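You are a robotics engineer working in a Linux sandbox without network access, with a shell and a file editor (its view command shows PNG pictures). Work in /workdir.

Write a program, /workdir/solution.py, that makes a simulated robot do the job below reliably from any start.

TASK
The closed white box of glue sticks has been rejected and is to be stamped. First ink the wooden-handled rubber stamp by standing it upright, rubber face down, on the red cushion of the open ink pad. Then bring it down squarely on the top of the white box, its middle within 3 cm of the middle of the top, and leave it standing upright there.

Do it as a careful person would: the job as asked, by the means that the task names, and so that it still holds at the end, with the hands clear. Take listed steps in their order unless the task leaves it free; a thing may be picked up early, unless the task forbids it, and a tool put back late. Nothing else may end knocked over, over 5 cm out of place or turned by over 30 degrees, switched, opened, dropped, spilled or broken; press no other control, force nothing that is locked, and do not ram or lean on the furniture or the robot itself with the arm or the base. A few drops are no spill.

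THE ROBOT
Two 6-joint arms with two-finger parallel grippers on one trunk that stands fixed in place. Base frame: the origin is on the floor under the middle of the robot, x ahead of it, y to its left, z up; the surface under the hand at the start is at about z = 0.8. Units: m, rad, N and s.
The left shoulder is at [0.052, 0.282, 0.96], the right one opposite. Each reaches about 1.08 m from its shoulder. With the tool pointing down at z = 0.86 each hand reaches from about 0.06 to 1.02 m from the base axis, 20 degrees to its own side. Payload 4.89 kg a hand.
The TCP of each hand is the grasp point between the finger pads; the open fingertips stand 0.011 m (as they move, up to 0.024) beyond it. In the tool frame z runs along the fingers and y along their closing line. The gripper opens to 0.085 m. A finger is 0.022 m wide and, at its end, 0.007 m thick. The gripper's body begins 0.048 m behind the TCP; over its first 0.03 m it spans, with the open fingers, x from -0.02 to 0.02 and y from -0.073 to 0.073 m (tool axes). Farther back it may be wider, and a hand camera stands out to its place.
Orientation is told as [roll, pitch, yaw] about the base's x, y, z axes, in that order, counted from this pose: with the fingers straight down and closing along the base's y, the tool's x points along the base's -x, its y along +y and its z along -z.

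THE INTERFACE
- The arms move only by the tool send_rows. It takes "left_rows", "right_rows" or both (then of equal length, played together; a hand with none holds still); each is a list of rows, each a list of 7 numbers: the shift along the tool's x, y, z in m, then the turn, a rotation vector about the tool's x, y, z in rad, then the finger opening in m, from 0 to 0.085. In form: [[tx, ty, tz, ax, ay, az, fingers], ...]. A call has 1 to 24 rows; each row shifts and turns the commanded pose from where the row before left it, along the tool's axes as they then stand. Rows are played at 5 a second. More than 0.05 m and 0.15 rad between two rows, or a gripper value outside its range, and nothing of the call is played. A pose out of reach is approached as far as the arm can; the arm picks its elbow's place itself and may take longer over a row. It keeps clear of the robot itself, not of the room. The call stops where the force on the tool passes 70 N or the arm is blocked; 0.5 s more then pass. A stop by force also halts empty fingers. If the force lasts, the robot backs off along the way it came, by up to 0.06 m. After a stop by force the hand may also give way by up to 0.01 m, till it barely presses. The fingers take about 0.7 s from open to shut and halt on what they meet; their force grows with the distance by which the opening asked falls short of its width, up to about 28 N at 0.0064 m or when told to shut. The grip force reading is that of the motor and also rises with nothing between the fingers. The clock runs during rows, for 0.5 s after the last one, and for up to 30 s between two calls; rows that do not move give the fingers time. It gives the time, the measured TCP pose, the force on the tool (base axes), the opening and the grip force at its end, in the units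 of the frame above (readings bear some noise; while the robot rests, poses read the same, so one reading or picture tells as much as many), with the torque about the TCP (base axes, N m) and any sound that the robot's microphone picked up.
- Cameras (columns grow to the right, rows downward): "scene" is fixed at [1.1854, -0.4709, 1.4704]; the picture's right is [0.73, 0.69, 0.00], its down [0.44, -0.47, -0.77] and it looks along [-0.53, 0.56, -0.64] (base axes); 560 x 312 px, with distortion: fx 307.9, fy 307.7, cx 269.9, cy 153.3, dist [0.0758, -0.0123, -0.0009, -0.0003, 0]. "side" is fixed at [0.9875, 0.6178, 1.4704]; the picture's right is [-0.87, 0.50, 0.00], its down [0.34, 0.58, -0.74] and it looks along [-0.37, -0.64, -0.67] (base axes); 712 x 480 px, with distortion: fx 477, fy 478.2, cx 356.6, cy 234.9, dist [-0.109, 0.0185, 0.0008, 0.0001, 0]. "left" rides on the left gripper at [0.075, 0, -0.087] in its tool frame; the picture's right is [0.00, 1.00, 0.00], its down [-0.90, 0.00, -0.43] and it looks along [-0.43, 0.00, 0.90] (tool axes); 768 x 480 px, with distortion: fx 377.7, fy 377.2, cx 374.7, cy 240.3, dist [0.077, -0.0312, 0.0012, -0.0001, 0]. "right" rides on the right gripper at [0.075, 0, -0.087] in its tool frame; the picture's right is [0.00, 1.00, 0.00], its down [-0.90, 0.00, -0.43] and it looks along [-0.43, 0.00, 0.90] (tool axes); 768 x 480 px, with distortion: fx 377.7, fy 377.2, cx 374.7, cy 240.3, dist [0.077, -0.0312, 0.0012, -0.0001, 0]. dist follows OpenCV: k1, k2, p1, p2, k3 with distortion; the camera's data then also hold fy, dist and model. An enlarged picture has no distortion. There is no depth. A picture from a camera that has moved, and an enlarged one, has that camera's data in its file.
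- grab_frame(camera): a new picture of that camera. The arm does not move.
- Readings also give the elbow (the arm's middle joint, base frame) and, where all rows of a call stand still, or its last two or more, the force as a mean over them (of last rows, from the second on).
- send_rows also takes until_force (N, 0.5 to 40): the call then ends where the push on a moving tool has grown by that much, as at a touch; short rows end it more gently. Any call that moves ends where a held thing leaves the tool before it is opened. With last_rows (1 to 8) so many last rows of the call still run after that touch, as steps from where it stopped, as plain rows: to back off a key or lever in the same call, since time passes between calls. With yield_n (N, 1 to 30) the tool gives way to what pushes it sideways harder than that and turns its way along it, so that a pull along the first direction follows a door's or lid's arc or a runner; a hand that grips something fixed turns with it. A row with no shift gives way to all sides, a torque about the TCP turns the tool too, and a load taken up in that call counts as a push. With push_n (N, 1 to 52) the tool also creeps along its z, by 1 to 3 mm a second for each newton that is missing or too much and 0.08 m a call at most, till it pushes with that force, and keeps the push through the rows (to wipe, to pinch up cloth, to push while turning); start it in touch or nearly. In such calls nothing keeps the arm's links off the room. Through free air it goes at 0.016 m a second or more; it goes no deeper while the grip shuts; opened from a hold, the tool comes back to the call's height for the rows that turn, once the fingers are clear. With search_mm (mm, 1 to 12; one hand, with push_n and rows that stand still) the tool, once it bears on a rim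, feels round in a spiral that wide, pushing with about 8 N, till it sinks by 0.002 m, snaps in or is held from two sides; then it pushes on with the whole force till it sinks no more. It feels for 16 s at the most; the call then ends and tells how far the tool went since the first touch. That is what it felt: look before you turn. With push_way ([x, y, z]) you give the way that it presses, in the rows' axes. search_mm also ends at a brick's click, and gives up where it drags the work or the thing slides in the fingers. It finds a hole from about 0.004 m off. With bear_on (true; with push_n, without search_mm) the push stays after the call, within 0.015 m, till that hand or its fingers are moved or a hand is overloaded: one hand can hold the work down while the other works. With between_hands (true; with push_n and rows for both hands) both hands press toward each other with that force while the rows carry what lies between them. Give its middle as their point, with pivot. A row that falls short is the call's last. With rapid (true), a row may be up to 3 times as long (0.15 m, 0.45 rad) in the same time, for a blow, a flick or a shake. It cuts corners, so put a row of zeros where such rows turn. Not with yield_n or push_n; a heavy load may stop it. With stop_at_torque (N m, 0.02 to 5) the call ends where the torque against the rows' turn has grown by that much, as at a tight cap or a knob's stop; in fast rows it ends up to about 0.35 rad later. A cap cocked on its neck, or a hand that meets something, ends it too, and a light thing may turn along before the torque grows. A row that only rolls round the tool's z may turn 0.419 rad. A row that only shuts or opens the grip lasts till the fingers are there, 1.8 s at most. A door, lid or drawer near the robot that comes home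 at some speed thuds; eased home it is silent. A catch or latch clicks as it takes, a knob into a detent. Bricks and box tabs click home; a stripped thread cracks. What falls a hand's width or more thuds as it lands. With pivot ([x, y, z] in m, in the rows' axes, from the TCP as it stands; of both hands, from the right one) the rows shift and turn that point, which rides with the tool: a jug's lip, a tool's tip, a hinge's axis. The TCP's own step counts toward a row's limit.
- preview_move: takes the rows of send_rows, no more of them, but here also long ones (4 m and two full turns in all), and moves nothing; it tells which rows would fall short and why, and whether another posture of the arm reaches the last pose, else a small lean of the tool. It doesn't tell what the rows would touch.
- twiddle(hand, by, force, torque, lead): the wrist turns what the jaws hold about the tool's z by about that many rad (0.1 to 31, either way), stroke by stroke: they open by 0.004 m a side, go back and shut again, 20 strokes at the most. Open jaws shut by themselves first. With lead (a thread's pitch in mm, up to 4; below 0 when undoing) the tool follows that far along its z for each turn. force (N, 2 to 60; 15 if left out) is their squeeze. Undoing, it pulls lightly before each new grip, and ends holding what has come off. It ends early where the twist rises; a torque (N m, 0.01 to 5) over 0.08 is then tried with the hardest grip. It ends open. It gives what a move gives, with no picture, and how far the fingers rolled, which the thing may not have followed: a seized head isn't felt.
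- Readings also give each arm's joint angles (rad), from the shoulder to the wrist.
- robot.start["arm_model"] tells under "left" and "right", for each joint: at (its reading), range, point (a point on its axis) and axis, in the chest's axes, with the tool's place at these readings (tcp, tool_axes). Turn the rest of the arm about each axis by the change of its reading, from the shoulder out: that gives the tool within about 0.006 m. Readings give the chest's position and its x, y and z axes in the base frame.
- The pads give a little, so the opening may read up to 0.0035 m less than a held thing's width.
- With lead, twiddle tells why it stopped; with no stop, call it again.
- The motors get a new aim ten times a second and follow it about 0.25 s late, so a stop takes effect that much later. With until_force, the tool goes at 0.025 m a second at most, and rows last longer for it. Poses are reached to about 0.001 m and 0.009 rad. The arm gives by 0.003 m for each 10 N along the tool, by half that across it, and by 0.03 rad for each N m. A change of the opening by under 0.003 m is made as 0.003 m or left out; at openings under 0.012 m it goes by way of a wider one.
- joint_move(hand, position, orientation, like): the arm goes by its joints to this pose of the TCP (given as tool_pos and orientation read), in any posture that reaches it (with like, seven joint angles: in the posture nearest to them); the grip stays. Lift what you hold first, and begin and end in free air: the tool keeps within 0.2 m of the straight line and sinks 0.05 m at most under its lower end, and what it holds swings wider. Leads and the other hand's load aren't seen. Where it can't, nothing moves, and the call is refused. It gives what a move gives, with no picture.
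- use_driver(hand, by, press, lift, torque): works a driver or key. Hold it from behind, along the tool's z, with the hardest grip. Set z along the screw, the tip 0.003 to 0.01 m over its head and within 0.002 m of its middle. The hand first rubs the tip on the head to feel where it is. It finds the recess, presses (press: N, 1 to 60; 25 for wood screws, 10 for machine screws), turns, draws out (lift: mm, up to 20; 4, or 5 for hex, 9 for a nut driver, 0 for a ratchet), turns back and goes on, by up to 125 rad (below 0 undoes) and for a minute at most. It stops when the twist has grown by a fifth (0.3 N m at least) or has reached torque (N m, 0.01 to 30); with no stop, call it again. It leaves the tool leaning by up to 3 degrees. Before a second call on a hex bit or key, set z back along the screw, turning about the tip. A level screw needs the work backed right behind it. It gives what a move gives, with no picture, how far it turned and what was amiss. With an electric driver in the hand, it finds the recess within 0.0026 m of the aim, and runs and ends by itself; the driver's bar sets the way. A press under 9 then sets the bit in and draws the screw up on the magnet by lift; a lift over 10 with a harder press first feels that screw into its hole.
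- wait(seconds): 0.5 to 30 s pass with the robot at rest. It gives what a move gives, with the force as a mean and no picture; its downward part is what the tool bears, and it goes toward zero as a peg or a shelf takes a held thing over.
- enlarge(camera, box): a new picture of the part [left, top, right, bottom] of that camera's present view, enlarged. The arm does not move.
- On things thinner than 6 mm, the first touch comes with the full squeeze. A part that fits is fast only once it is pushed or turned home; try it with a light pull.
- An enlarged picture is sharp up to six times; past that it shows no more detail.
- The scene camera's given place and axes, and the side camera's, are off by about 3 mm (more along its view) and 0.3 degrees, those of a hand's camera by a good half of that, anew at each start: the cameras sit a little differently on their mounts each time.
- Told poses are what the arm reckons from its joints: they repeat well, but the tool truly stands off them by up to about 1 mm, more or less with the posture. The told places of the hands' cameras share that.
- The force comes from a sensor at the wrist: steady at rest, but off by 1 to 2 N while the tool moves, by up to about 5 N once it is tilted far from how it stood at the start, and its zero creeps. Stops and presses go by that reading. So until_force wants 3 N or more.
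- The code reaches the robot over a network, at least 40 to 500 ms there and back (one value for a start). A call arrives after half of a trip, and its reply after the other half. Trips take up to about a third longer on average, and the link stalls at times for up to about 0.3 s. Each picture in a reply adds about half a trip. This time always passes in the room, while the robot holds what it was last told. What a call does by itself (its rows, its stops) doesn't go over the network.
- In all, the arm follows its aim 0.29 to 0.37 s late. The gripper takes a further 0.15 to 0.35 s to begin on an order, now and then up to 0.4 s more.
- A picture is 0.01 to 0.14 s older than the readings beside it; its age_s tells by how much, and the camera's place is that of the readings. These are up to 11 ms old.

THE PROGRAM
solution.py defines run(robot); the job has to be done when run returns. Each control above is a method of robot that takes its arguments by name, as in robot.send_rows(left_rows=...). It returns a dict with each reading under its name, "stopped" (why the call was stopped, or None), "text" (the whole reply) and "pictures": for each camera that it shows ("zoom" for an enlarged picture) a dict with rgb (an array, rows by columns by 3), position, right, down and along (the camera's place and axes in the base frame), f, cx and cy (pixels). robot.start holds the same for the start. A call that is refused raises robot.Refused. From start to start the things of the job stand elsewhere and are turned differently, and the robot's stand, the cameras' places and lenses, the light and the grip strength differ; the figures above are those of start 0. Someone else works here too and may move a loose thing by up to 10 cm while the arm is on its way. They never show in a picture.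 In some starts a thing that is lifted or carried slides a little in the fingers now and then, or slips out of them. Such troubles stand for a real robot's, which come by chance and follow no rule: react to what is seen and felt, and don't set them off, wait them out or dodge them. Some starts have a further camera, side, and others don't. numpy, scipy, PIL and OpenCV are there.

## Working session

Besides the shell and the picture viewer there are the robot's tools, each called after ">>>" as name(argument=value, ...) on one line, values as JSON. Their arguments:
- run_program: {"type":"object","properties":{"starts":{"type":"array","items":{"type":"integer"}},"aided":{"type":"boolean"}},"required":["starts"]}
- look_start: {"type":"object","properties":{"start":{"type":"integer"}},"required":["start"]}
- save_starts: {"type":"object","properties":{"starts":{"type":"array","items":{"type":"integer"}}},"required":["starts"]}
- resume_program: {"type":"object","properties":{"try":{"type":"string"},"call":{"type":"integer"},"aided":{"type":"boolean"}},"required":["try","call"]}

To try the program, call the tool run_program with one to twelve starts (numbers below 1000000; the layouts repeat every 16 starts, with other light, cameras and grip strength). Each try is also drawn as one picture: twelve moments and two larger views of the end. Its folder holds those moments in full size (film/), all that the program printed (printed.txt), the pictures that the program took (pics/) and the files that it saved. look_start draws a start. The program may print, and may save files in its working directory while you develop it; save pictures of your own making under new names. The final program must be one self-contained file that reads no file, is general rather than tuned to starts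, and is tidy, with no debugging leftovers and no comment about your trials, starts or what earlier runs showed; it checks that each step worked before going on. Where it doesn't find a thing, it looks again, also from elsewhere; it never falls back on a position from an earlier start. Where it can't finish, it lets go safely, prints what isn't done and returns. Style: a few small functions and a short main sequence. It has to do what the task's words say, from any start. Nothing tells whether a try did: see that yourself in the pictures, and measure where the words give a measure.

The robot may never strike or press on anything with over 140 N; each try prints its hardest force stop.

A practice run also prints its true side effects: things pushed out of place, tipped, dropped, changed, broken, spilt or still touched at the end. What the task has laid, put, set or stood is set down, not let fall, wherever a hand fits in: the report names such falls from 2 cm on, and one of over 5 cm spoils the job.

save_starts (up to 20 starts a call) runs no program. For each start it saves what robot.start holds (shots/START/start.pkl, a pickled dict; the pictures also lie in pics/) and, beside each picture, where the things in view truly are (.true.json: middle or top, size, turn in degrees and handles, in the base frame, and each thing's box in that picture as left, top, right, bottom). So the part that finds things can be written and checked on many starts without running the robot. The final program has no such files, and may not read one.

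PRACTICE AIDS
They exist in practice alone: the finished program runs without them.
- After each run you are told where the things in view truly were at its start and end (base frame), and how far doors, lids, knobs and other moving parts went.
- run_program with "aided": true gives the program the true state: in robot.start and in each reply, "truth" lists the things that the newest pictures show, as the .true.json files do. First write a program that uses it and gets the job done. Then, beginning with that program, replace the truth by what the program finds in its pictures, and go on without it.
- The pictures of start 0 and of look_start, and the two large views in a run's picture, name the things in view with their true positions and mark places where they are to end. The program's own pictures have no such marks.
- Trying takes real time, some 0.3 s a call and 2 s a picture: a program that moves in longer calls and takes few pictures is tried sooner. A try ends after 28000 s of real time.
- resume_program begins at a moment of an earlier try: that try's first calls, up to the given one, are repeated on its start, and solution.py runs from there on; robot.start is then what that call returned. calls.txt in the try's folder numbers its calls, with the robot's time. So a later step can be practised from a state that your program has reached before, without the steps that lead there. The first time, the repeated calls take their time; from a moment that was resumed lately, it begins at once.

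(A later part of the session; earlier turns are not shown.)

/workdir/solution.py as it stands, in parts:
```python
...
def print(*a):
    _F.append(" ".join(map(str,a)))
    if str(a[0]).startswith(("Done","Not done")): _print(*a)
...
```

View /workdir/v/a.png

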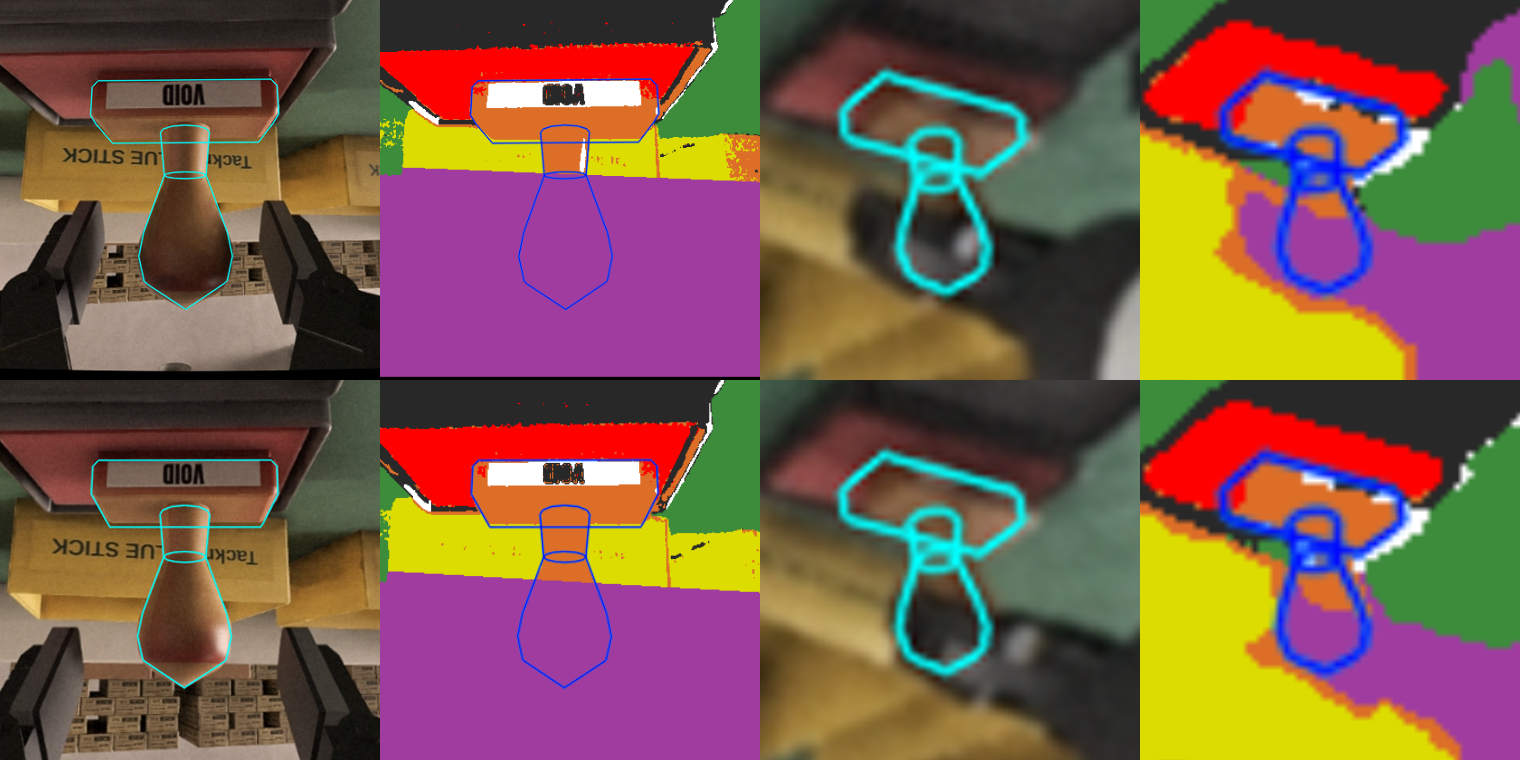

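```bash
cd /workdir && wc -l core.py && awk 'length>100' core.py | head && cat core.py | sed -n 1,420p
```

```text
783 core.py
"""Ink the rubber stamp on the red cushion, then stamp the white box and leave the stamp on it.

Poses are 4 x 4 matrices in the base frame. The stamp's origin is the middle of its rubber face,
the pad's and the box's the middle of their tops. A hand's pose is the identity when its fingers
point straight down and close along y. A grasp is the hand's pose in the stamp's frame.
"""
from collections import namedtuple
from functools import partial
from itertools import product

import cv2
import numpy as np
from numpy.linalg import inv, norm
from scipy import ndimage
from scipy.optimize import minimize
from scipy.spatial.transform import Rotation

BENCH = 0.80                        # height of the work surface
WORK_AREA = np.array([[0.55, -0.60], [1.35, 0.70]])
CUSHION = (0.096, 0.058, 0.014)     # length, width, height of the top above the bench
CARTON = (0.140, 0.115, 0.060)      # the white box, likewise
TIN = (0.11, 0.215)                 # the room that the ink pad takes, with its lid on either side
FACE = (0.057, 0.027)               # the stamp's rubber face
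KNOB = 0.061                        # height of the knob's widest part above the face
OPEN, SHUT = 0.085, 0.0
STAND_OFF, HOVER = 0.08, 0.03       # distances kept before taking the stamp and before pressing it
PRESS = 8.0                         # N
LOOKOUTS = ((0.66, 0.38, 1.22, -0.52, -0.75),   # x, y, z, pitch, yaw of the left hand;
            (0.72, 0.20, 1.20, -0.30, -0.30),   # the right hand mirrors it
            (0.70, 0.42, 1.16, -0.30, 0.00))


class Stuck(Exception):
    """The job cannot go on."""


# ---------------------------------------------------------------- geometry

def frame(x=0.0, y=0.0, z=0.0, roll=0.0, pitch=0.0, yaw=0.0):
    """A pose, or an array of poses where the arguments are arrays."""
    values = np.stack(np.broadcast_arrays(x, y, z, roll, pitch, yaw), -1)
    flat = values.reshape(-1, 6)
    poses = np.tile(np.eye(4), (len(flat), 1, 1))
    poses[:, :3, 3] = flat[:, :3]
    poses[:, :3, :3] = Rotation.from_euler("xyz", flat[:, 3:]).as_matrix()
    return poses.reshape(values.shape[:-1] + (4, 4))


def frames(**ranges):
    """The poses for all combinations of the given values."""
    grids = np.meshgrid(*ranges.values(), indexing="ij")
    return frame(**{name: grid.ravel() for name, grid in zip(ranges, grids)})


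def carried(pose, points):
    """Points given in a pose's frame, in the base frame."""
    return points @ np.swapaxes(pose[..., :3, :3], -1, -2) + pose[..., None, :3, 3]


def tilt(pose):
    return np.arccos(np.clip(pose[..., 2, 2], -1, 1))


def apart(a, b):
    return norm(a[..., :3, 3] - b[..., :3, 3], axis=-1)


def turned(a, b):
    trace = np.sum(a[..., :3, :3] * b[..., :3, :3], axis=(-2, -1))
    return np.arccos(np.clip((trace - 1) / 2, -1, 1))


def unlike(a, b):
    """How much two poses differ; 0.05 rad counts as 0.005 m."""
    return apart(a, b) + 0.1 * turned(a, b)


def turns(count):
    return np.arange(count) * 2 * np.pi / count


def block(length, width, low, high):
    return np.array([(x * length, y * width, z)
                     for x in (-0.5, 0.5) for y in (-0.5, 0.5) for z in (low, high)])


def lathe(*rings):
    """Points on rings about the z axis, each given as height and radius."""
    return np.array([(r * np.cos(a), r * np.sin(a), z) for z, r in rings for a in turns(12)])


def gap(pose, length, width, points):
    """How far points lie beside the rectangle at this pose (0 over it)."""
    local = (points - pose[:3, 3]) @ pose[:3, :2]
    return norm(np.maximum(np.abs(local) - (length / 2, width / 2), 0), axis=-1)


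# ---------------------------------------------------------------- seeing

OTHER, GREEN, YELLOW, WOOD, RED, WHITE, HIDDEN = range(7)

# parts: convex point sets. votes: what a pixel of each colour within the outline counts for.
# rests: the poses in which the thing can lie still, but for x, y and yaw. roams: how far from
# its last place it is still taken for the same thing.
Thing = namedtuple("Thing", "parts colour votes rests roams")
MOUNT = np.vstack([block(0.059, 0.025, 0.002, 0.0175), block(0.062, 0.028, 0.005, 0.015)])
NECK = lathe((0.017, 0.009), (0.033, 0.0075))
HANDLE = lathe((0.033, 0.0075), (0.053, 0.0145), (KNOB, 0.016), (0.069, 0.014), (0.078, 0))
STAMP_PARTS = [MOUNT, NECK, HANDLE]
STAMP_MIDDLE = (0, 0, 0.035, 1)
STAMP_BALLS = np.array([(-0.02, 0, 0.016), (0, 0, 0.016), (0.02, 0, 0.016), (0, 0, KNOB)])
STAMP_RESTS = [frame(z=BENCH + level) @ attitude for level in (0, CUSHION[2], CARTON[2])
               for attitude in (frame(), frame(y=0.035, z=0.016, roll=np.pi / 2),
                                frame(x=-0.033, z=0.035, pitch=1.88))]
THINGS = {
    "stamp": Thing(STAMP_PARTS, WOOD, (-0.2, -1, -1, 1, -0.5, -0.2, 0), STAMP_RESTS, np.inf),
    "pad": Thing([block(*CUSHION[:2], 0, 0)], RED, (-1, -1, -1, 0, 1, -0.5, 0),
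                 [frame(z=BENCH + CUSHION[2])], 0.2),
    "box": Thing([block(*CARTON[:2], -CARTON[2], 0)], WHITE, (-0.3, -1, -1, 0, -1, 1, 0),
                 [frame(z=BENCH + CARTON[2])], 0.2),
}
BALL = lathe(*[(np.sin(a), np.cos(a)) for a in np.linspace(-1.4, 1.4, 6)])

# How firmly a pose is believed along x, y, z and about x, y, z when it is fitted to pictures.
STANDING = (0, 0, np.inf, np.inf, np.inf, 0)
LEANING = (0, 0, 4, 4, 4, 0)
PINCHED = (3, 3, 1, 8, 6, 4)


def classify(rgb):
    """The colour class of each pixel, from ratios that change little with the light."""
    smooth = cv2.GaussianBlur(rgb.astype(np.float32), (0, 0), 0.8) + 4
    red, green, blue = np.log(smooth).transpose(2, 0, 1)
    tint, warmth, level = red + blue - 2 * green, red - blue, smooth.max(axis=2)
    classes = ((OTHER, (level < 35) | (warmth < -0.4)),
               (RED, (tint > 0.2) & (warmth > 0.18) & (tint > 0.5 * warmth)),
               (GREEN, (tint < -0.26) & (warmth < 0.35)),
               (YELLOW, tint < -0.32),
               (WOOD, warmth > 0.38),
               (WHITE, (level > 90) & (tint < 0.2)))
    return np.select([test for _, test in classes], [name for name, _ in classes]).astype(np.uint8)


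class View:
    """A picture as undistorted colour classes, with the robot's own parts marked as hidden."""

    def __init__(self, picture, trust, spheres):
        lens = np.array([[picture["f"], 0, picture["cx"]],
                         [0, picture.get("fy", picture["f"]), picture["cy"]], [0, 0, 1]])
        self.size = picture["rgb"].shape[1::-1]
        self.eye, self.focal, self.trust = np.array(picture["position"]), picture["f"], trust
        self.matrix = lens @ [picture["right"], picture["down"], picture["along"]]
        maps = cv2.initUndistortRectifyMap(lens, np.array(picture.get("dist", np.zeros(5))), None,
                                           lens, self.size, cv2.CV_32FC1)
        self.colours = cv2.remap(classify(picture["rgb"]), *maps, cv2.INTER_NEAREST,
                                 borderValue=HIDDEN)
        for centre, radius in spheres:
            if (centre - self.eye) @ self.matrix[2] > radius + 0.015:
                self.hide([centre + (radius + 0.005) * BALL], (OTHER, WHITE))
        rays = self.rays(np.indices(self.size, np.float32).T)
        beyond = (rays[..., 2] >= 0) | ~over_bench(self.meet(rays, BENCH))
        self.colours[beyond & (self.colours != GREEN)] = HIDDEN

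    def project(self, points):
        seen = (points - self.eye) @ self.matrix.T
        return seen[..., :2] / np.maximum(seen[..., 2:], 0.01)

    def ahead(self, part):
        """What lies before the camera of a convex part."""
        depths = (part - self.eye) @ self.matrix[2] - 0.01
        if depths.min() > 0:
            return part
        front, back = np.nonzero(np.outer(depths > 0, depths <= 0))
        shares = depths[front] / (depths[front] - depths[back])
        return np.vstack([part[front], part[front] + shares[:, None] * (part[back] - part[front])])

    def outline(self, parts, margin=0):
        """The mask of convex parts within a window of the picture, and that window's colours."""
        parts = [self.project(part) for part in map(self.ahead, parts) if len(part)]
        pixels = np.vstack(parts or [(-1e4, -1e4)])
        low = np.clip(pixels.min(axis=0) - margin, 0, self.size).astype(int)
        high = np.clip(pixels.max(axis=0) + margin + 2, 0, self.size).astype(int)
        colours = self.colours[low[1]:high[1], low[0]:high[0]]
        mask = np.zeros(colours.shape, np.uint8)
        for part in parts if mask.size else ():
            cv2.fillConvexPoly(mask, cv2.convexHull(np.int32(16 * (part - low))), 1, shift=4)
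        return mask, colours

    def hide(self, parts, kinds):
        mask, colours = self.outline(parts)
        colours[(mask > 0) & np.isin(colours, kinds)] = HIDDEN

    def count(self, parts):
        """The number of pixels of each colour within the outline."""
        mask, colours = self.outline(parts)
        return np.bincount(colours[mask > 0], minlength=HIDDEN + 1)

    def weight(self, pose):
        """What one pixel on a thing at this pose counts for: more, by area, in a near view."""
        return self.trust * norm(pose[:3, 3] - self.eye) / self.focal ** 2

    def rays(self, pixels):
        return pixels @ inv(self.matrix).T[:2] + inv(self.matrix).T[2]

    def meet(self, rays, height):
        return self.eye + rays * (height - self.eye[2]) / rays[..., 2:]

    def patches(self, colour):
        """The directions to the largest patches of a colour."""
        _, _, stats, middles = cv2.connectedComponentsWithStats(np.uint8(self.colours == colour))
        areas = stats[:, cv2.CC_STAT_AREA]
        return self.rays(middles[[n for n in np.argsort(-areas) if n and areas[n] > 25][:4]])


def over_bench(points):
    return np.all((WORK_AREA[0] < points[..., :2]) & (points[..., :2] < WORK_AREA[1]), axis=-1)


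def hide_stamp(views, pose):
    """Keep the stamp's red face and white label from being taken for the cushion or the box."""
    for view in views:
        view.hide([carried(pose, block(0.062, 0.028, 0, 0.0175))], (RED, WHITE, OTHER))


def hinge(pad, views):
    """The pose of the ink pad's hinge: on the side of the cushion where the dark lid lies."""
    def darkness(side):
        lid = carried(pad @ frame(y=2 * side), block(*CUSHION[:2], 0, 0))
        return sum(view.weight(pad) * view.count([lid])[OTHER] for view in views)

    return pad @ frame(y=max((-0.036, 0.036), key=darkness))


def covered(thing, view, pose):
    """The pixels of each colour in the thing's outline; the stamp's red face counts as wood."""
    counts = view.count([carried(pose, part) for part in thing.parts])
    if thing.colour == WOOD and (view.eye - pose[:3, 3]) @ pose[:3, 2] < 0:
        rubber = min(counts[RED], view.count([carried(pose, block(*FACE, 0, 0.003))])[RED])
        counts[[WOOD, RED]] += rubber, -rubber
    return counts


def score(thing, views, pose, near):
    """How well the thing's outline at this pose, close to the pose `near`, covers its colour."""
    return sum(view.weight(near) * (covered(thing, view, pose) @ thing.votes) for view in views)


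def match(thing, views, pose):
    """The overlap, 0 to 1, of the outline and the colour patch; 0 if too little of it shows."""
    parts = [carried(pose, part) for part in thing.parts]
    against = np.maximum(-np.array(thing.votes), 0)
    hit = miss = shown = 0.0
    for view in views:
        counts, weight = covered(thing, view, pose), view.weight(pose)
        reach = 0.012 * view.focal / norm(pose[:3, 3] - view.eye)
        mask, colours = view.outline(parts, reach)
        hit += weight * counts[thing.colour]
        miss += weight * (counts @ against + np.sum(colours[mask == 0] == thing.colour))
        shown = max(shown, counts[thing.colour] * (0.012 / reach) ** 2)
    return hit / (hit + miss) if shown > 0.1 * np.ptp(np.vstack(thing.parts)[:, 0]) ** 2 else 0.0


def refine(thing, views, pose, pivot, stiffness):
    """The best pose near this one, shifted along and turned about the pivot's axes."""
    free, local = np.isfinite(stiffness), inv(pivot) @ pose
    axes = np.diag([1, 1, 1, 25, 25, 25])[free]
    springs = abs(score(thing, views, pose, pose)) * np.array(stiffness)[free]

    def moved(step):
        return pivot @ frame(*step @ axes) @ local

    def loss(step):
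        return norm(springs * step) - score(thing, views, moved(step), pose)

    step = np.zeros(len(axes))
    for size in (0.008, -0.003):
        simplex = step + size * np.vstack([0 * step, np.eye(len(step))])
        step = minimize(loss, step, method="Nelder-Mead",
                        options={"initial_simplex": simplex, "xatol": 2e-4, "fatol": np.inf}).x
    return moved(step)


def settle(thing, views, pose):
    """The best pose near this one for a thing at rest: level if it stands, else leaning freely."""
    middle = frame(*carried(pose, np.vstack(thing.parts)).mean(axis=0))
    return refine(thing, views, pose, middle, STANDING if tilt(pose) < 0.01 else LEANING)


def guesses(thing, views):
    """Resting poses of the thing on each patch of its colour."""
    middles = np.array([part.mean(axis=0) for part in thing.parts])
    for view in views:
        for ray, rest in product(view.patches(thing.colour), thing.rests):
            x, y, _ = view.meet(ray, carried(rest, middles)[:, 2].mean())
            yield from frame(x, y, yaw=turns(12)) @ rest


def locate(thing, views, before=None, within=np.inf):
    """The thing's pose, or None if the views don't show it.

    It is sought first where it was, and found elsewhere only if it fits clearly better there.
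    """
    def merit(pose):
        return score(thing, views, pose, pose)

    same = None if before is None else settle(thing, views, before)
    fit = 0.0 if before is None else match(thing, views, same)
    if fit > 0.8:
        return same
    starts = sorted(guesses(thing, views), key=merit, reverse=True)[:10]
    poses = [settle(thing, views, pose) for pose in starts]
    poses = [pose for pose in poses if match(thing, views, pose) > max(0.5, fit + 0.08)]
    if before is not None:
        poses = [min(pose @ frame(yaw=turns(2)), key=partial(turned, before))
                 for pose in poses if apart(pose, before) < min(thing.roams, within)]
    return max(poses + ([same] if fit > 0.5 else []), key=merit, default=None)


# ---------------------------------------------------------------- the arms

UPPER_ARM, FOREARM, OFFSET, WRIST, HAND = 0.425, 0.392, 0.134, 0.1, 0.2425     # link lengths
TUBE, HOUSING = 0.046, 0.072            # radii that cover the links, and their joints as well
TOOL_AXES = np.array([-1, 1, -1])       # the tool's axes against those of the hand's frame


def hand_spheres(opening):
    """Fingers, body, camera and wrist as x, y, z, radius in the hand's frame."""
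    finger = ((opening / 2 + 0.004, -0.002, 0.013), (opening / 2 + 0.010, 0.022, 0.016),
              (0.035 + opening / 4, 0.055, 0.022))
    return np.array([(0, side * y, z, r) for y, z, r in finger for side in (-1, 1)]
                    + [(0, 0, 0.06, 0.025), (-0.075, 0, 0.1, 0.025), (0.05, 0, 0.09, 0.028)]
                    + [(0, 0, z, 0.043) for z in (0.1, 0.14, 0.18, 0.22, 0.26)])


class Arm:
    """One arm: its kinematics with the elbow up, and its moves."""

    def __init__(self, robot, name):
        self.robot, self.name, self.side = robot, name, 1 if name == "left" else -1
        self.reading, self.opening, self.grasp = robot.start, OPEN, None
        shoulder = robot.start["arm_model"][name]["point"][0]
        self.base = np.add(robot.start["chest position"], shoulder)

    def read(self, what):
        return self.reading[f"{self.name}_{what}"]

    @property
    def pose(self):
        return frame(*self.read("tool_pos"), *self.read("orientation"))

    @property
    def width(self):
        return self.read("width")

    @property
    def holding(self):
        return self.opening == SHUT and self.width > 0.008

    def posture(self, hands):
        """For hand poses: spare reach, wrist roll, heading of the arm, and points along it."""
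        wrist = hands[..., :3, 3] + HAND * hands[..., :3, 2]
        x, y, _ = np.moveaxis(wrist - self.base, -1, 0)
        heading = np.arctan2(y, x) + self.side * np.arcsin(OFFSET / np.hypot(x, y))
        across = np.stack([-np.sin(heading), np.cos(heading), 0 * heading], -1)
        link = np.cross(across, hands[..., :3, 2])
        link /= norm(link, axis=-1, keepdims=True) + 1e-9
        roll = np.arctan2(*[np.sum(hands[..., :3, axis] * link, -1) for axis in (1, 0)])
        corner = wrist - WRIST * link
        end = corner + self.side * OFFSET * across
        span = norm(end - self.base, axis=-1, keepdims=True)
        along = (end - self.base) / span
        foot = (UPPER_ARM ** 2 - FOREARM ** 2 + span ** 2) / (2 * span)
        rise = np.sqrt(np.maximum(UPPER_ARM ** 2 - foot ** 2, 0))
        elbow = self.base + foot * along + rise * np.cross(along, across)
        points = [(wrist + corner) / 2, corner, (corner + end) / 2]
        points += [end + share * (elbow - end) for share in np.linspace(0, 1, 8)]
        return UPPER_ARM + FOREARM - span[..., 0], roll, heading, np.stack(points, -2)

    def spheres(self, hands, opening, girth=HOUSING):
        """Centres and radii of spheres that cover hand and forearm at these hand poses."""
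        own, links = hand_spheres(opening), self.posture(hands)[3]
        return (np.concatenate([carried(hands, own[:, :3]), links], -2),
                np.r_[own[:, 3], np.full(links.shape[-2], girth)])

    def coordinates(self, hand):
        """x, y, z, roll, pitch, yaw, with the yaw on the side that the wrist can turn to."""
        roll, pitch, yaw = Rotation.from_matrix(hand[:3, :3]).as_euler("xyz")
        heading = self.posture(hand)[2]
        yaw = heading + (yaw - heading + np.pi) % (2 * np.pi) - np.pi
        return np.r_[hand[:3, 3], roll, pitch, yaw]

    def way(self, goal, rise=0.0, drop=0.0):
        """Coordinates that go up, across and down to the goal, drawn in where out of reach."""
        start, end, up = self.coordinates(self.pose), self.coordinates(goal), np.eye(6)[2]
        corners = (start, start + rise * up, end + drop * up, end)
        way = np.vstack([np.linspace(a, b, n) for a, b, n in zip(corners, corners[1:], (4, 32, 4))])
        spare = min(0.02, *self.posture(np.array([self.pose, goal]))[0])
        for _ in range(3):
            reach, _, heading, _ = self.posture(frame(*way.T))
            way[:, :2] -= (np.maximum(spare - reach, 0) * [np.cos(heading), np.sin(heading)]).T
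        return way

    def send(self, rows, **options):
        """Play rows of shifts and turns in the tool's axes; True unless the call was stopped."""
        rows = [[*map(float, row), self.opening] for row in rows]
        self.reading = self.robot.send_rows(**{self.name + "_rows": rows}, **options)
        return self.reading["stopped"] is None

    def follow(self, way, pace, **options):
        """Go along a way at about `pace` m a row, easing in and out; True unless stopped."""
        steps = np.diff(way, axis=0)
        effort = np.maximum(norm(steps[:, :3], axis=1), np.abs(steps[:, 3:]).sum(axis=1) / 3.2)
        marks = np.r_[0, np.cumsum(effort / pace + 1e-9)]
        calls = int(marks[-1] // 21) + 1
        ease = (1 - np.cos(np.linspace(0, np.pi, int(marks[-1] / calls) + 3))) / 2
        for call in range(calls):
            at = (call + np.r_[ease, 1]) * marks[-1] / calls
            poses = frame(*[np.interp(at, marks, column) for column in way.T])
            moves = inv(poses[:-1]) @ poses[1:]
            rows = np.c_[moves[:, :3, 3], Rotation.from_matrix(moves[:, :3, :3]).as_rotvec()]
```

```bash
cd /workdir && sed -n 420,800p core.py
```

```text
            rows = np.c_[moves[:, :3, 3], Rotation.from_matrix(moves[:, :3, :3]).as_rotvec()]
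            through = self.send(rows * np.tile(TOOL_AXES, 2), **options)
            if not through or apart(self.pose, poses[-1]) > 0.015:
                return False
        return True

    def move(self, goal, pace=0.01, **options):
        return self.follow(self.way(goal), pace, **options)

    def grip(self, opening):
        self.opening = opening
        self.send(np.zeros((2, 6)))


# ---------------------------------------------------------------- the bench

class Bench:
    """The two arms and what the cameras last showed of the things and the clutter about them."""

    CELL = 0.01

    def __init__(self, robot):
        self.robot = robot
        self.arms = [Arm(robot, "left"), Arm(robot, "right")]
        self.fixed = [name for name in robot.start["pictures"] if name not in ("left", "right")]
        self.poses, self.distances, self.missed = {}, None, []

    def views(self, cameras):
        spheres = [s for arm in self.arms for s in zip(*arm.spheres(arm.pose, arm.width, TUBE))]
        return [View(self.robot.grab_frame(camera=name)["pictures"][name],
                     0.4 if name in self.fixed else 1.0, spheres) for name in cameras]

    def update(self, views, names, slack=0.0, within=np.inf):
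        """Find the named things anew, ignoring shifts within the slack; returns those found."""
        found = set()
        for name in names:
            before = self.poses.get(name)
            pose = locate(THINGS[name], views, before, within)
            if pose is None:
                continue
            found.add(name)
            if before is None or unlike(before, pose) >= slack:
                self.poses[name] = pose
            if name == "stamp":
                hide_stamp(views, pose)
        return found

    def park(self, lookout=LOOKOUTS[0]):
        x, y, z, pitch, yaw = lookout
        for arm in sorted(self.arms, key=lambda arm: arm.pose[2, 3]):
            goal = frame(x, arm.side * y, z, 0, pitch, arm.side * yaw)
            if apart(arm.pose, goal) > 0.01:
                self.travel(arm, goal)

    def survey(self, *needed):
        """With the hands out of the way, find the things; look from elsewhere for those needed."""
        views, found = [], set()
        for lookout in LOOKOUTS:
            self.park(lookout)
            views += self.views(["left", "right"] + self.fixed)
            found |= self.update(views, [name for name in THINGS if name not in found])
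            if found >= set(needed):
                self.map_clutter(views)
                return self.park()
        raise Stuck("cannot see the " + " or the ".join(sorted(set(needed) - found)))

    def map_clutter(self, views):
        """Count as clutter what stands on the bench where no view shows green through it."""
        low, high = np.r_[WORK_AREA[0], BENCH], np.r_[WORK_AREA[1], BENCH + 0.24]
        cells = np.stack(np.meshgrid(*[np.arange(a, b, self.CELL) for a, b in zip(low, high)],
                                     indexing="ij"), -1)
        solid = cells[..., 2] < BENCH + 0.105
        for view in views:
            clear = cv2.erode(np.uint8(np.isin(view.colours, (GREEN, RED, WOOD))), np.ones((5, 5)))
            pixels = view.project(cells)
            solid &= ndimage.map_coordinates(clear, [pixels[..., 1], pixels[..., 0]], order=0) == 0
        solid[..., :2] = solid[..., 2:3]
        solid = np.logical_and.accumulate(solid, axis=2)
        solid &= gap(hinge(self.poses["pad"], views), TIN[0], 0.144, cells) > 0.015
        solid &= gap(self.poses["box"], *CARTON[:2], cells) > 0.025
        solid &= norm(cells[..., :2] - (self.poses["stamp"] @ STAMP_MIDDLE)[:2], axis=-1) > 0.05
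        self.distances = (ndimage.distance_transform_edt(~solid) - 0.5) * self.CELL

    def room(self, centres, radii):
        """The least distance from these spheres to the bench, the clutter, the pad and the box."""
        room = centres[..., 2] - BENCH
        if self.distances is not None:
            index = np.moveaxis(centres - np.r_[WORK_AREA[0], BENCH], -1, 0) / self.CELL
            clutter = ndimage.map_coordinates(self.distances, index, order=1, cval=1)
            room = np.minimum(room, clutter)
            for pose, size in ((self.poses["box"], CARTON[:2]), (self.poses["pad"], TIN)):
                above = np.maximum(centres[..., 2] - pose[2, 3], 0)
                room = np.minimum(room, np.hypot(gap(pose, *size, centres), above))
        return (room - radii).min(axis=-1)

    def travel(self, arm, goal):
        """Take the hand to the goal by the lowest way with room for it and what it holds."""
        def cost(lifts):
            hands = frame(*arm.way(goal, *lifts)[4:-4].T)
            centres, radii = arm.spheres(hands, max(arm.opening, arm.width))
            room = self.room(centres, radii).min()
            if arm.holding:
                balls = carried(hands @ inv(arm.grasp), STAMP_BALLS)
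                room = min(room, self.room(balls, 0.016).min())
            elif "stamp" in self.poses:
                balls = carried(self.poses["stamp"], STAMP_BALLS)[:, None, None]
                room = min(room, (norm(centres - balls, axis=-1) - radii - 0.016).min())
            return sum(lifts) + 20 * max(0.025 - room, 0)

        heights = np.arange(0, 0.16, 0.015)
        climb = max(goal[2, 3] - arm.pose[2, 3], 0) if arm.holding else 0
        lifts = min(product(climb + heights, heights), key=cost)
        return arm.follow(arm.way(goal, *lifts), 0.018 if arm.holding else 0.028)


# ---------------------------------------------------------------- planning

# The part and the point at which the stamp is gripped, the hand's turn against the axis of a
# lying stamp, and a cost for the risk.
Hold = namedtuple("Hold", "part point turn risk")
BY_KNOB = [Hold(HANDLE, (0, 0, KNOB), 0, 0)]
BY_MOUNT = [Hold(MOUNT, (x, 0, 0.01), turn, risk)
            for x, turn, risk in ((0, 0, 1), (0.023, np.pi / 2, 3), (-0.023, np.pi / 2, 3))]

# A stage is a set of places for the stamp with the holds that may bring it there; a leg is one
# carry in one grasp.
Stage = namedtuple("Stage", "choices holds")
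Leg = namedtuple("Leg", "cost arm point width opening grasp spot")


def strain(bench, arm, hands, opening):
    """How awkward hand poses are: tilted, stretched or cramped. Infinite where impossible."""
    reach, roll, _, _ = arm.posture(hands)
    possible = (reach > 0.003) & (np.abs(roll) < 2.85) & (tilt(hands) < 1.12)
    room = np.full(reach.shape, -1.0)
    room[possible] = bench.room(*arm.spheres(hands[possible], opening))
    cost = (tilt(hands) ** 2 + 0.05 * np.abs(roll) + 2 * np.maximum(1 - reach / 0.04, 0) ** 2
            + 4 * np.maximum(1 - room / 0.025, 0) ** 2)
    return np.where(possible & (room > -0.005), cost, np.inf)


def put_strain(bench, arm, hands, opening):
    return sum(strain(bench, arm, frame(z=lift) @ hands, opening) for lift in (0, HOVER))


def grips(stamp, hold):
    """Hand poses with a level closing line for a hold; clear of the bench if the stamp lies."""
    x, y, z = carried(stamp, np.array(hold.point))[0]
    pitches = np.radians(np.arange(-55, 56, 2.5))
    if tilt(stamp) < 0.8:
        hands = frames(x=x, y=y, z=z - 0.005, pitch=pitches, yaw=turns(24))
        return hands @ frame(z=0.008 * tilt(hands))
    yaws = np.arctan2(stamp[1, 2], stamp[0, 2]) + hold.turn + turns(2)
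    z = max(z, BENCH + 0.016) + 0.006
    return frames(x=x, y=y, z=z, pitch=pitches, yaw=yaws) @ frame(z=0.008)


def spots(bench, goal):
    """Poses for the stamp on the pad or the box, and how far each falls short of the ideal."""
    if goal == "pad":
        yaws, strictness = np.add.outer(turns(2), (-0.2, -0.1, 0, 0.1, 0.2)).ravel(), 3
    else:
        yaws, strictness = turns(24), 0.6
    local = frames(x=(-0.006, 0, 0.006), y=(-0.006, 0, 0.006), yaw=yaws)
    askew = np.abs(local[:, 0, 0] * local[:, 1, 0])
    return bench.poses[goal] @ local, 60 * norm(local[:, :2, 3], axis=1) + strictness * askew


def free_spots(bench, attitude):
    """Poses for the stamp on free parts of the bench that both hands reach, and their costs."""
    places = frames(x=np.arange(0.76, 0.95, 0.03), y=np.arange(-0.3, 0.31, 0.04), z=BENCH)
    room = bench.room(places[:, None, :3, 3] + (0, 0, 0.09), 0)
    places = places[(room > 0.088) & (gap(bench.poses["pad"], *TIN, places[:, :3, 3]) > 0.05)]
    cost = 5 * apart(places, frame(0.76, 0, BENCH))
    best = np.argsort(cost)[:16]
    poses = places[best, None] @ frame(yaw=turns(12)) @ attitude
    return poses.reshape(-1, 4, 4), np.repeat(cost[best], 12)


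def stands(bench):
    """Poses in which the stamp may stand meanwhile: on the pad for choice, else on the bench."""
    on_pad, pad_costs = spots(bench, "pad")
    on_bench, bench_costs = free_spots(bench, frame())
    return np.vstack([on_pad, on_bench]), np.r_[pad_costs, bench_costs + 3]


def legs(bench, stamp, stage):
    """The easiest legs to those of a stage's places that are in reach; the best first."""
    found, (targets, penalties) = [], stage.choices()
    for arm, hold in product(bench.arms, stage.holds):
        hands = grips(stamp, hold)
        width = np.ptp(carried(stamp, hold.part) @ hands[0, :3, 1])
        opening = min(width + 0.028, OPEN)
        taking = sum(strain(bench, arm, hands @ frame(z=back), opening) for back in (0, STAND_OFF))
        taking += hold.risk + sum(3 * (unlike(hands, hand) < 0.04) for hand in bench.missed)
        grasps, taking = inv(stamp) @ hands[taking < np.inf], taking[taking < np.inf]
        if len(grasps):
            putting = put_strain(bench, arm, targets[:, None] @ grasps, opening)
            for costs, target in zip(taking + putting + penalties[:, None], targets):
                grasp = grasps[costs.argmin()]
                found.append(Leg(costs.min(), arm, hold.point, width, opening, grasp, target))
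    return sorted((leg for leg in found if leg.cost < np.inf), key=lambda leg: leg.cost)


def attitude(stamp):
    """The stamp's pose, shifted so that it rests on the origin."""
    lowest = carried(stamp, np.vstack(STAMP_PARTS))[:, 2].min()
    return frame(*-(stamp @ STAMP_MIDDLE)[:2], -lowest) @ stamp


def plan(bench, goal):
    """The next leg, the stages at which it may end (the planned one first), and if it is the last.

    Where no single grasp will do, the stamp is first stood elsewhere, and a lying stamp that
    cannot be raised as it lies is first laid the other way round.
    """
    stamp = bench.poses["stamp"]
    stages = [Stage(partial(spots, bench, goal), BY_KNOB), Stage(partial(stands, bench), BY_KNOB),
              Stage(partial(free_spots, bench, attitude(stamp)), BY_KNOB + BY_MOUNT)]
    for n, stage in enumerate(stages):
        for leg in legs(bench, stamp, stage)[:100]:
            if n == 0 or legs(bench, leg.spot, stages[n - 1]):
                return leg, stages[n:], n == 0
    raise Stuck("no hand can bring the stamp to the " + goal)


# ---------------------------------------------------------------- handling

def take(bench, leg):
    """Close in on the stamp, looking at each step, and grip it; True if it is held as planned."""
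    arm, planned, point = leg.arm, dict(bench.poses), frame(*leg.point)
    hand = planned["stamp"] @ leg.grasp
    arm.opening = leg.opening
    if not bench.travel(arm, hand @ frame(z=STAND_OFF)):
        return False
    for distance in (0.03, 0.0, 0.0):
        views = bench.views(["left", "right"])
        if not bench.update(views, ["stamp"], within=0.12):
            return False
        bench.update(views, ("pad", "box"), slack=0.015)
        shift = ((bench.poses["stamp"] - planned["stamp"]) @ point)[:3, 3]
        change = max(unlike(bench.poses[name], planned[name]) for name in THINGS)
        if norm(shift) > 0.015 or change > 0.04:
            return False
        goal = frame(*shift) @ hand @ frame(z=distance)
        if apart(goal, arm.pose) > 0.002 and not arm.move(goal, until_force=10):
            return False
    arm.grip(SHUT)
    arm.grasp = inv(bench.poses["stamp"]) @ arm.pose
    return abs(arm.width - leg.width) < 0.007


def check_grasp(arm, views):
    """Correct the grasp for what the stamp has slid or swung between the pads."""
    pivot = frame(*arm.pose[:3, 3], yaw=np.arctan2(-arm.pose[0, 1], arm.pose[1, 1]))
    seen = refine(THINGS["stamp"], views, arm.pose @ inv(arm.grasp), pivot, PINCHED)
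    if match(THINGS["stamp"], views, seen) > 0.5:
        arm.grasp = inv(seen) @ arm.pose
    hide_stamp(views, arm.pose @ inv(arm.grasp))


def touch(arm, depth):
    """Lower the held stamp by at most this depth; True if it came to rest on something."""
    stopped = not arm.move(frame(z=-depth) @ arm.pose, pace=0.0012, until_force=4)
    return stopped and arm.holding and arm.reading["stopped"] is not None


def put(bench, leg, choices):
    """Bring the held stamp down on the best of choices(), looking before each step.

    True once it rests there, still in the hand.
    """
    arm, spot, touching = leg.arm, leg.spot, False
    for _ in range(12):
        targets, penalties = choices()
        costs = (put_strain(bench, arm, targets @ arm.grasp, leg.opening) + penalties
                 + 30 * apart(targets, spot) + 10 * turned(targets, spot))
        if not arm.holding or not np.isfinite(costs).any():
            return False
        spot = targets[costs.argmin()]
        hand = spot @ arm.grasp
        height = arm.pose[2, 3] - hand[2, 3]
        off = unlike(arm.pose, frame(z=height) @ hand)
        if touching and off < 0.022 and abs(height) < 0.009:
            bench.poses["stamp"] = spot
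            return True
        if touching or off > 0.025 or height < 0:
            touching = False
            bench.travel(arm, frame(z=HOVER) @ hand)
        elif off > 0.008 or height > 0.022:
            arm.move(frame(z=0.015) @ hand)
        else:
            touching = touch(arm, height + 0.009)
        if arm.holding:
            views = bench.views(["left", "right"])
            check_grasp(arm, views)
            bench.update(views, ("pad", "box"), slack=0.015)
    return False


def press(arm):
    """Press the resting stamp straight down; True if the hand felt the push."""
    before = arm.read("force")[2]
    for _ in range(3):
        arm.send(np.zeros((6, 6)), push_n=PRESS, push_way=(-arm.pose[2, :3] * TOOL_AXES).tolist())
        if not arm.holding or arm.read("force")[2] - before > PRESS / 4:
            return arm.holding
    return False


def let_go(arm, opening):
    """Open the fingers and draw the hand back along them."""
    arm.grip(opening)
    arm.move(arm.pose @ frame(z=STAND_OFF), pace=0.015)


def carry(bench, goal):
    """Take the stamp one leg further and let it go; True if it was pressed on the goal."""
    (leg, stages, direct), pressed = plan(bench, goal), False
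    arm, hand = leg.arm, bench.poses["stamp"] @ leg.grasp
    if not take(bench, leg):
        bench.missed.append(hand)
    elif put(bench, leg, stages[0].choices):
        pressed = direct and press(arm)
    elif not any(put(bench, leg, stage.choices) for stage in stages[1:]) and arm.holding:
        touch(arm, arm.pose[2, 3] - BENCH)
    let_go(arm, leg.opening)
    return pressed


def stands_on(bench, goal):
    """Whether the stamp was last seen upright on the goal, and well placed there."""
    local = inv(bench.poses[goal]) @ bench.poses["stamp"]
    if tilt(local) > 0.1 or abs(local[2, 3]) > 0.006:
        return False
    if goal == "box":
        return norm(local[:2, 3]) < 0.022
    return gap(frame(), *CUSHION[:2], carried(local, block(*FACE, 0, 0))).max() < 0.002


def stamp_on(bench, goal):
    """Press the stamp on the goal and leave it standing there."""
    for _ in range(10):
        pressed = carry(bench, goal)
        bench.survey("stamp", goal)
        if pressed and stands_on(bench, goal):
            return
    raise Stuck("the stamp would not stand on the " + goal)


def run(robot):
    bench, left_to_do = Bench(robot), "inking the stamp and stamping the box"
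    try:
        bench.survey(*THINGS)
        stamp_on(bench, "pad")
        left_to_do = "stamping the box"
        stamp_on(bench, "box")
        print("Done: the stamp is inked and stands on the white box.")
    except (Stuck, robot.Refused) as why:
        for arm in bench.arms:
            if arm.holding:
                touch(arm, arm.pose[2, 3] - BENCH)
                let_go(arm, OPEN)
        print(f"Not done: {left_to_do} ({why}).")
```

```bash
cd /workdir && cp core.py solution.py && python -c "import solution; print('ok')" && python -m pyflakes solution.py 2>/dev/null; md5sum solution.py core.py; ls runs
```

```text
ok
8d5cc1459c26197ef085c6035b7dfd1f  solution.py
8d5cc1459c26197ef085c6035b7dfd1f  core.py
002_start0
005_start0
005_start12
006_start0
006_start10
006_start12
006_start8
007_start1
007_start10
007_start11
007_start13
007_start2
007_start3
007_start4
007_start5
007_start6
007_start7
007_start8
007_start9
008_start12
009_start12
010_start1600
010_start1602
010_start1603
010_start1604
010_start1607
010_start1608
010_start1609
010_start1610
010_start1612
010_start1613
010_start1614
010_start1615
011_start1700
011_start1701
011_start1702
011_start1703
011_start1704
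011_start1705
011_start1706
011_start1707
011_start1708
011_start1709
011_start1710
011_start1711
012_start2400
012_start2401
012_start2402
012_start2403
012_start2404
012_start2405
012_start2406
012_start2407
012_start2408
012_start2410
012_start2412
012_start2414
013_start3200
013_start3201
013_start3202
013_start3203
013_start3204
013_start3205
013_start3206
013_start3207
013_start3208
013_start3209
013_start3210
013_start3211
014_start4800
014_start4801
014_start4802
014_start4803
014_start4804
014_start4805
014_start4808
014_start4810
014_start4812
014_start4813
014_start4814
014_start4815
015_start4812
015_start4828
016_start3210
016_start4826
016_start4828
016_start4842
016_start4844
016_start4858
016_start4860
016_start4876
017_start3210
017_start4826
017_start4828
017_start4842
017_start4844
017_start4858
017_start4860
017_start4876
```

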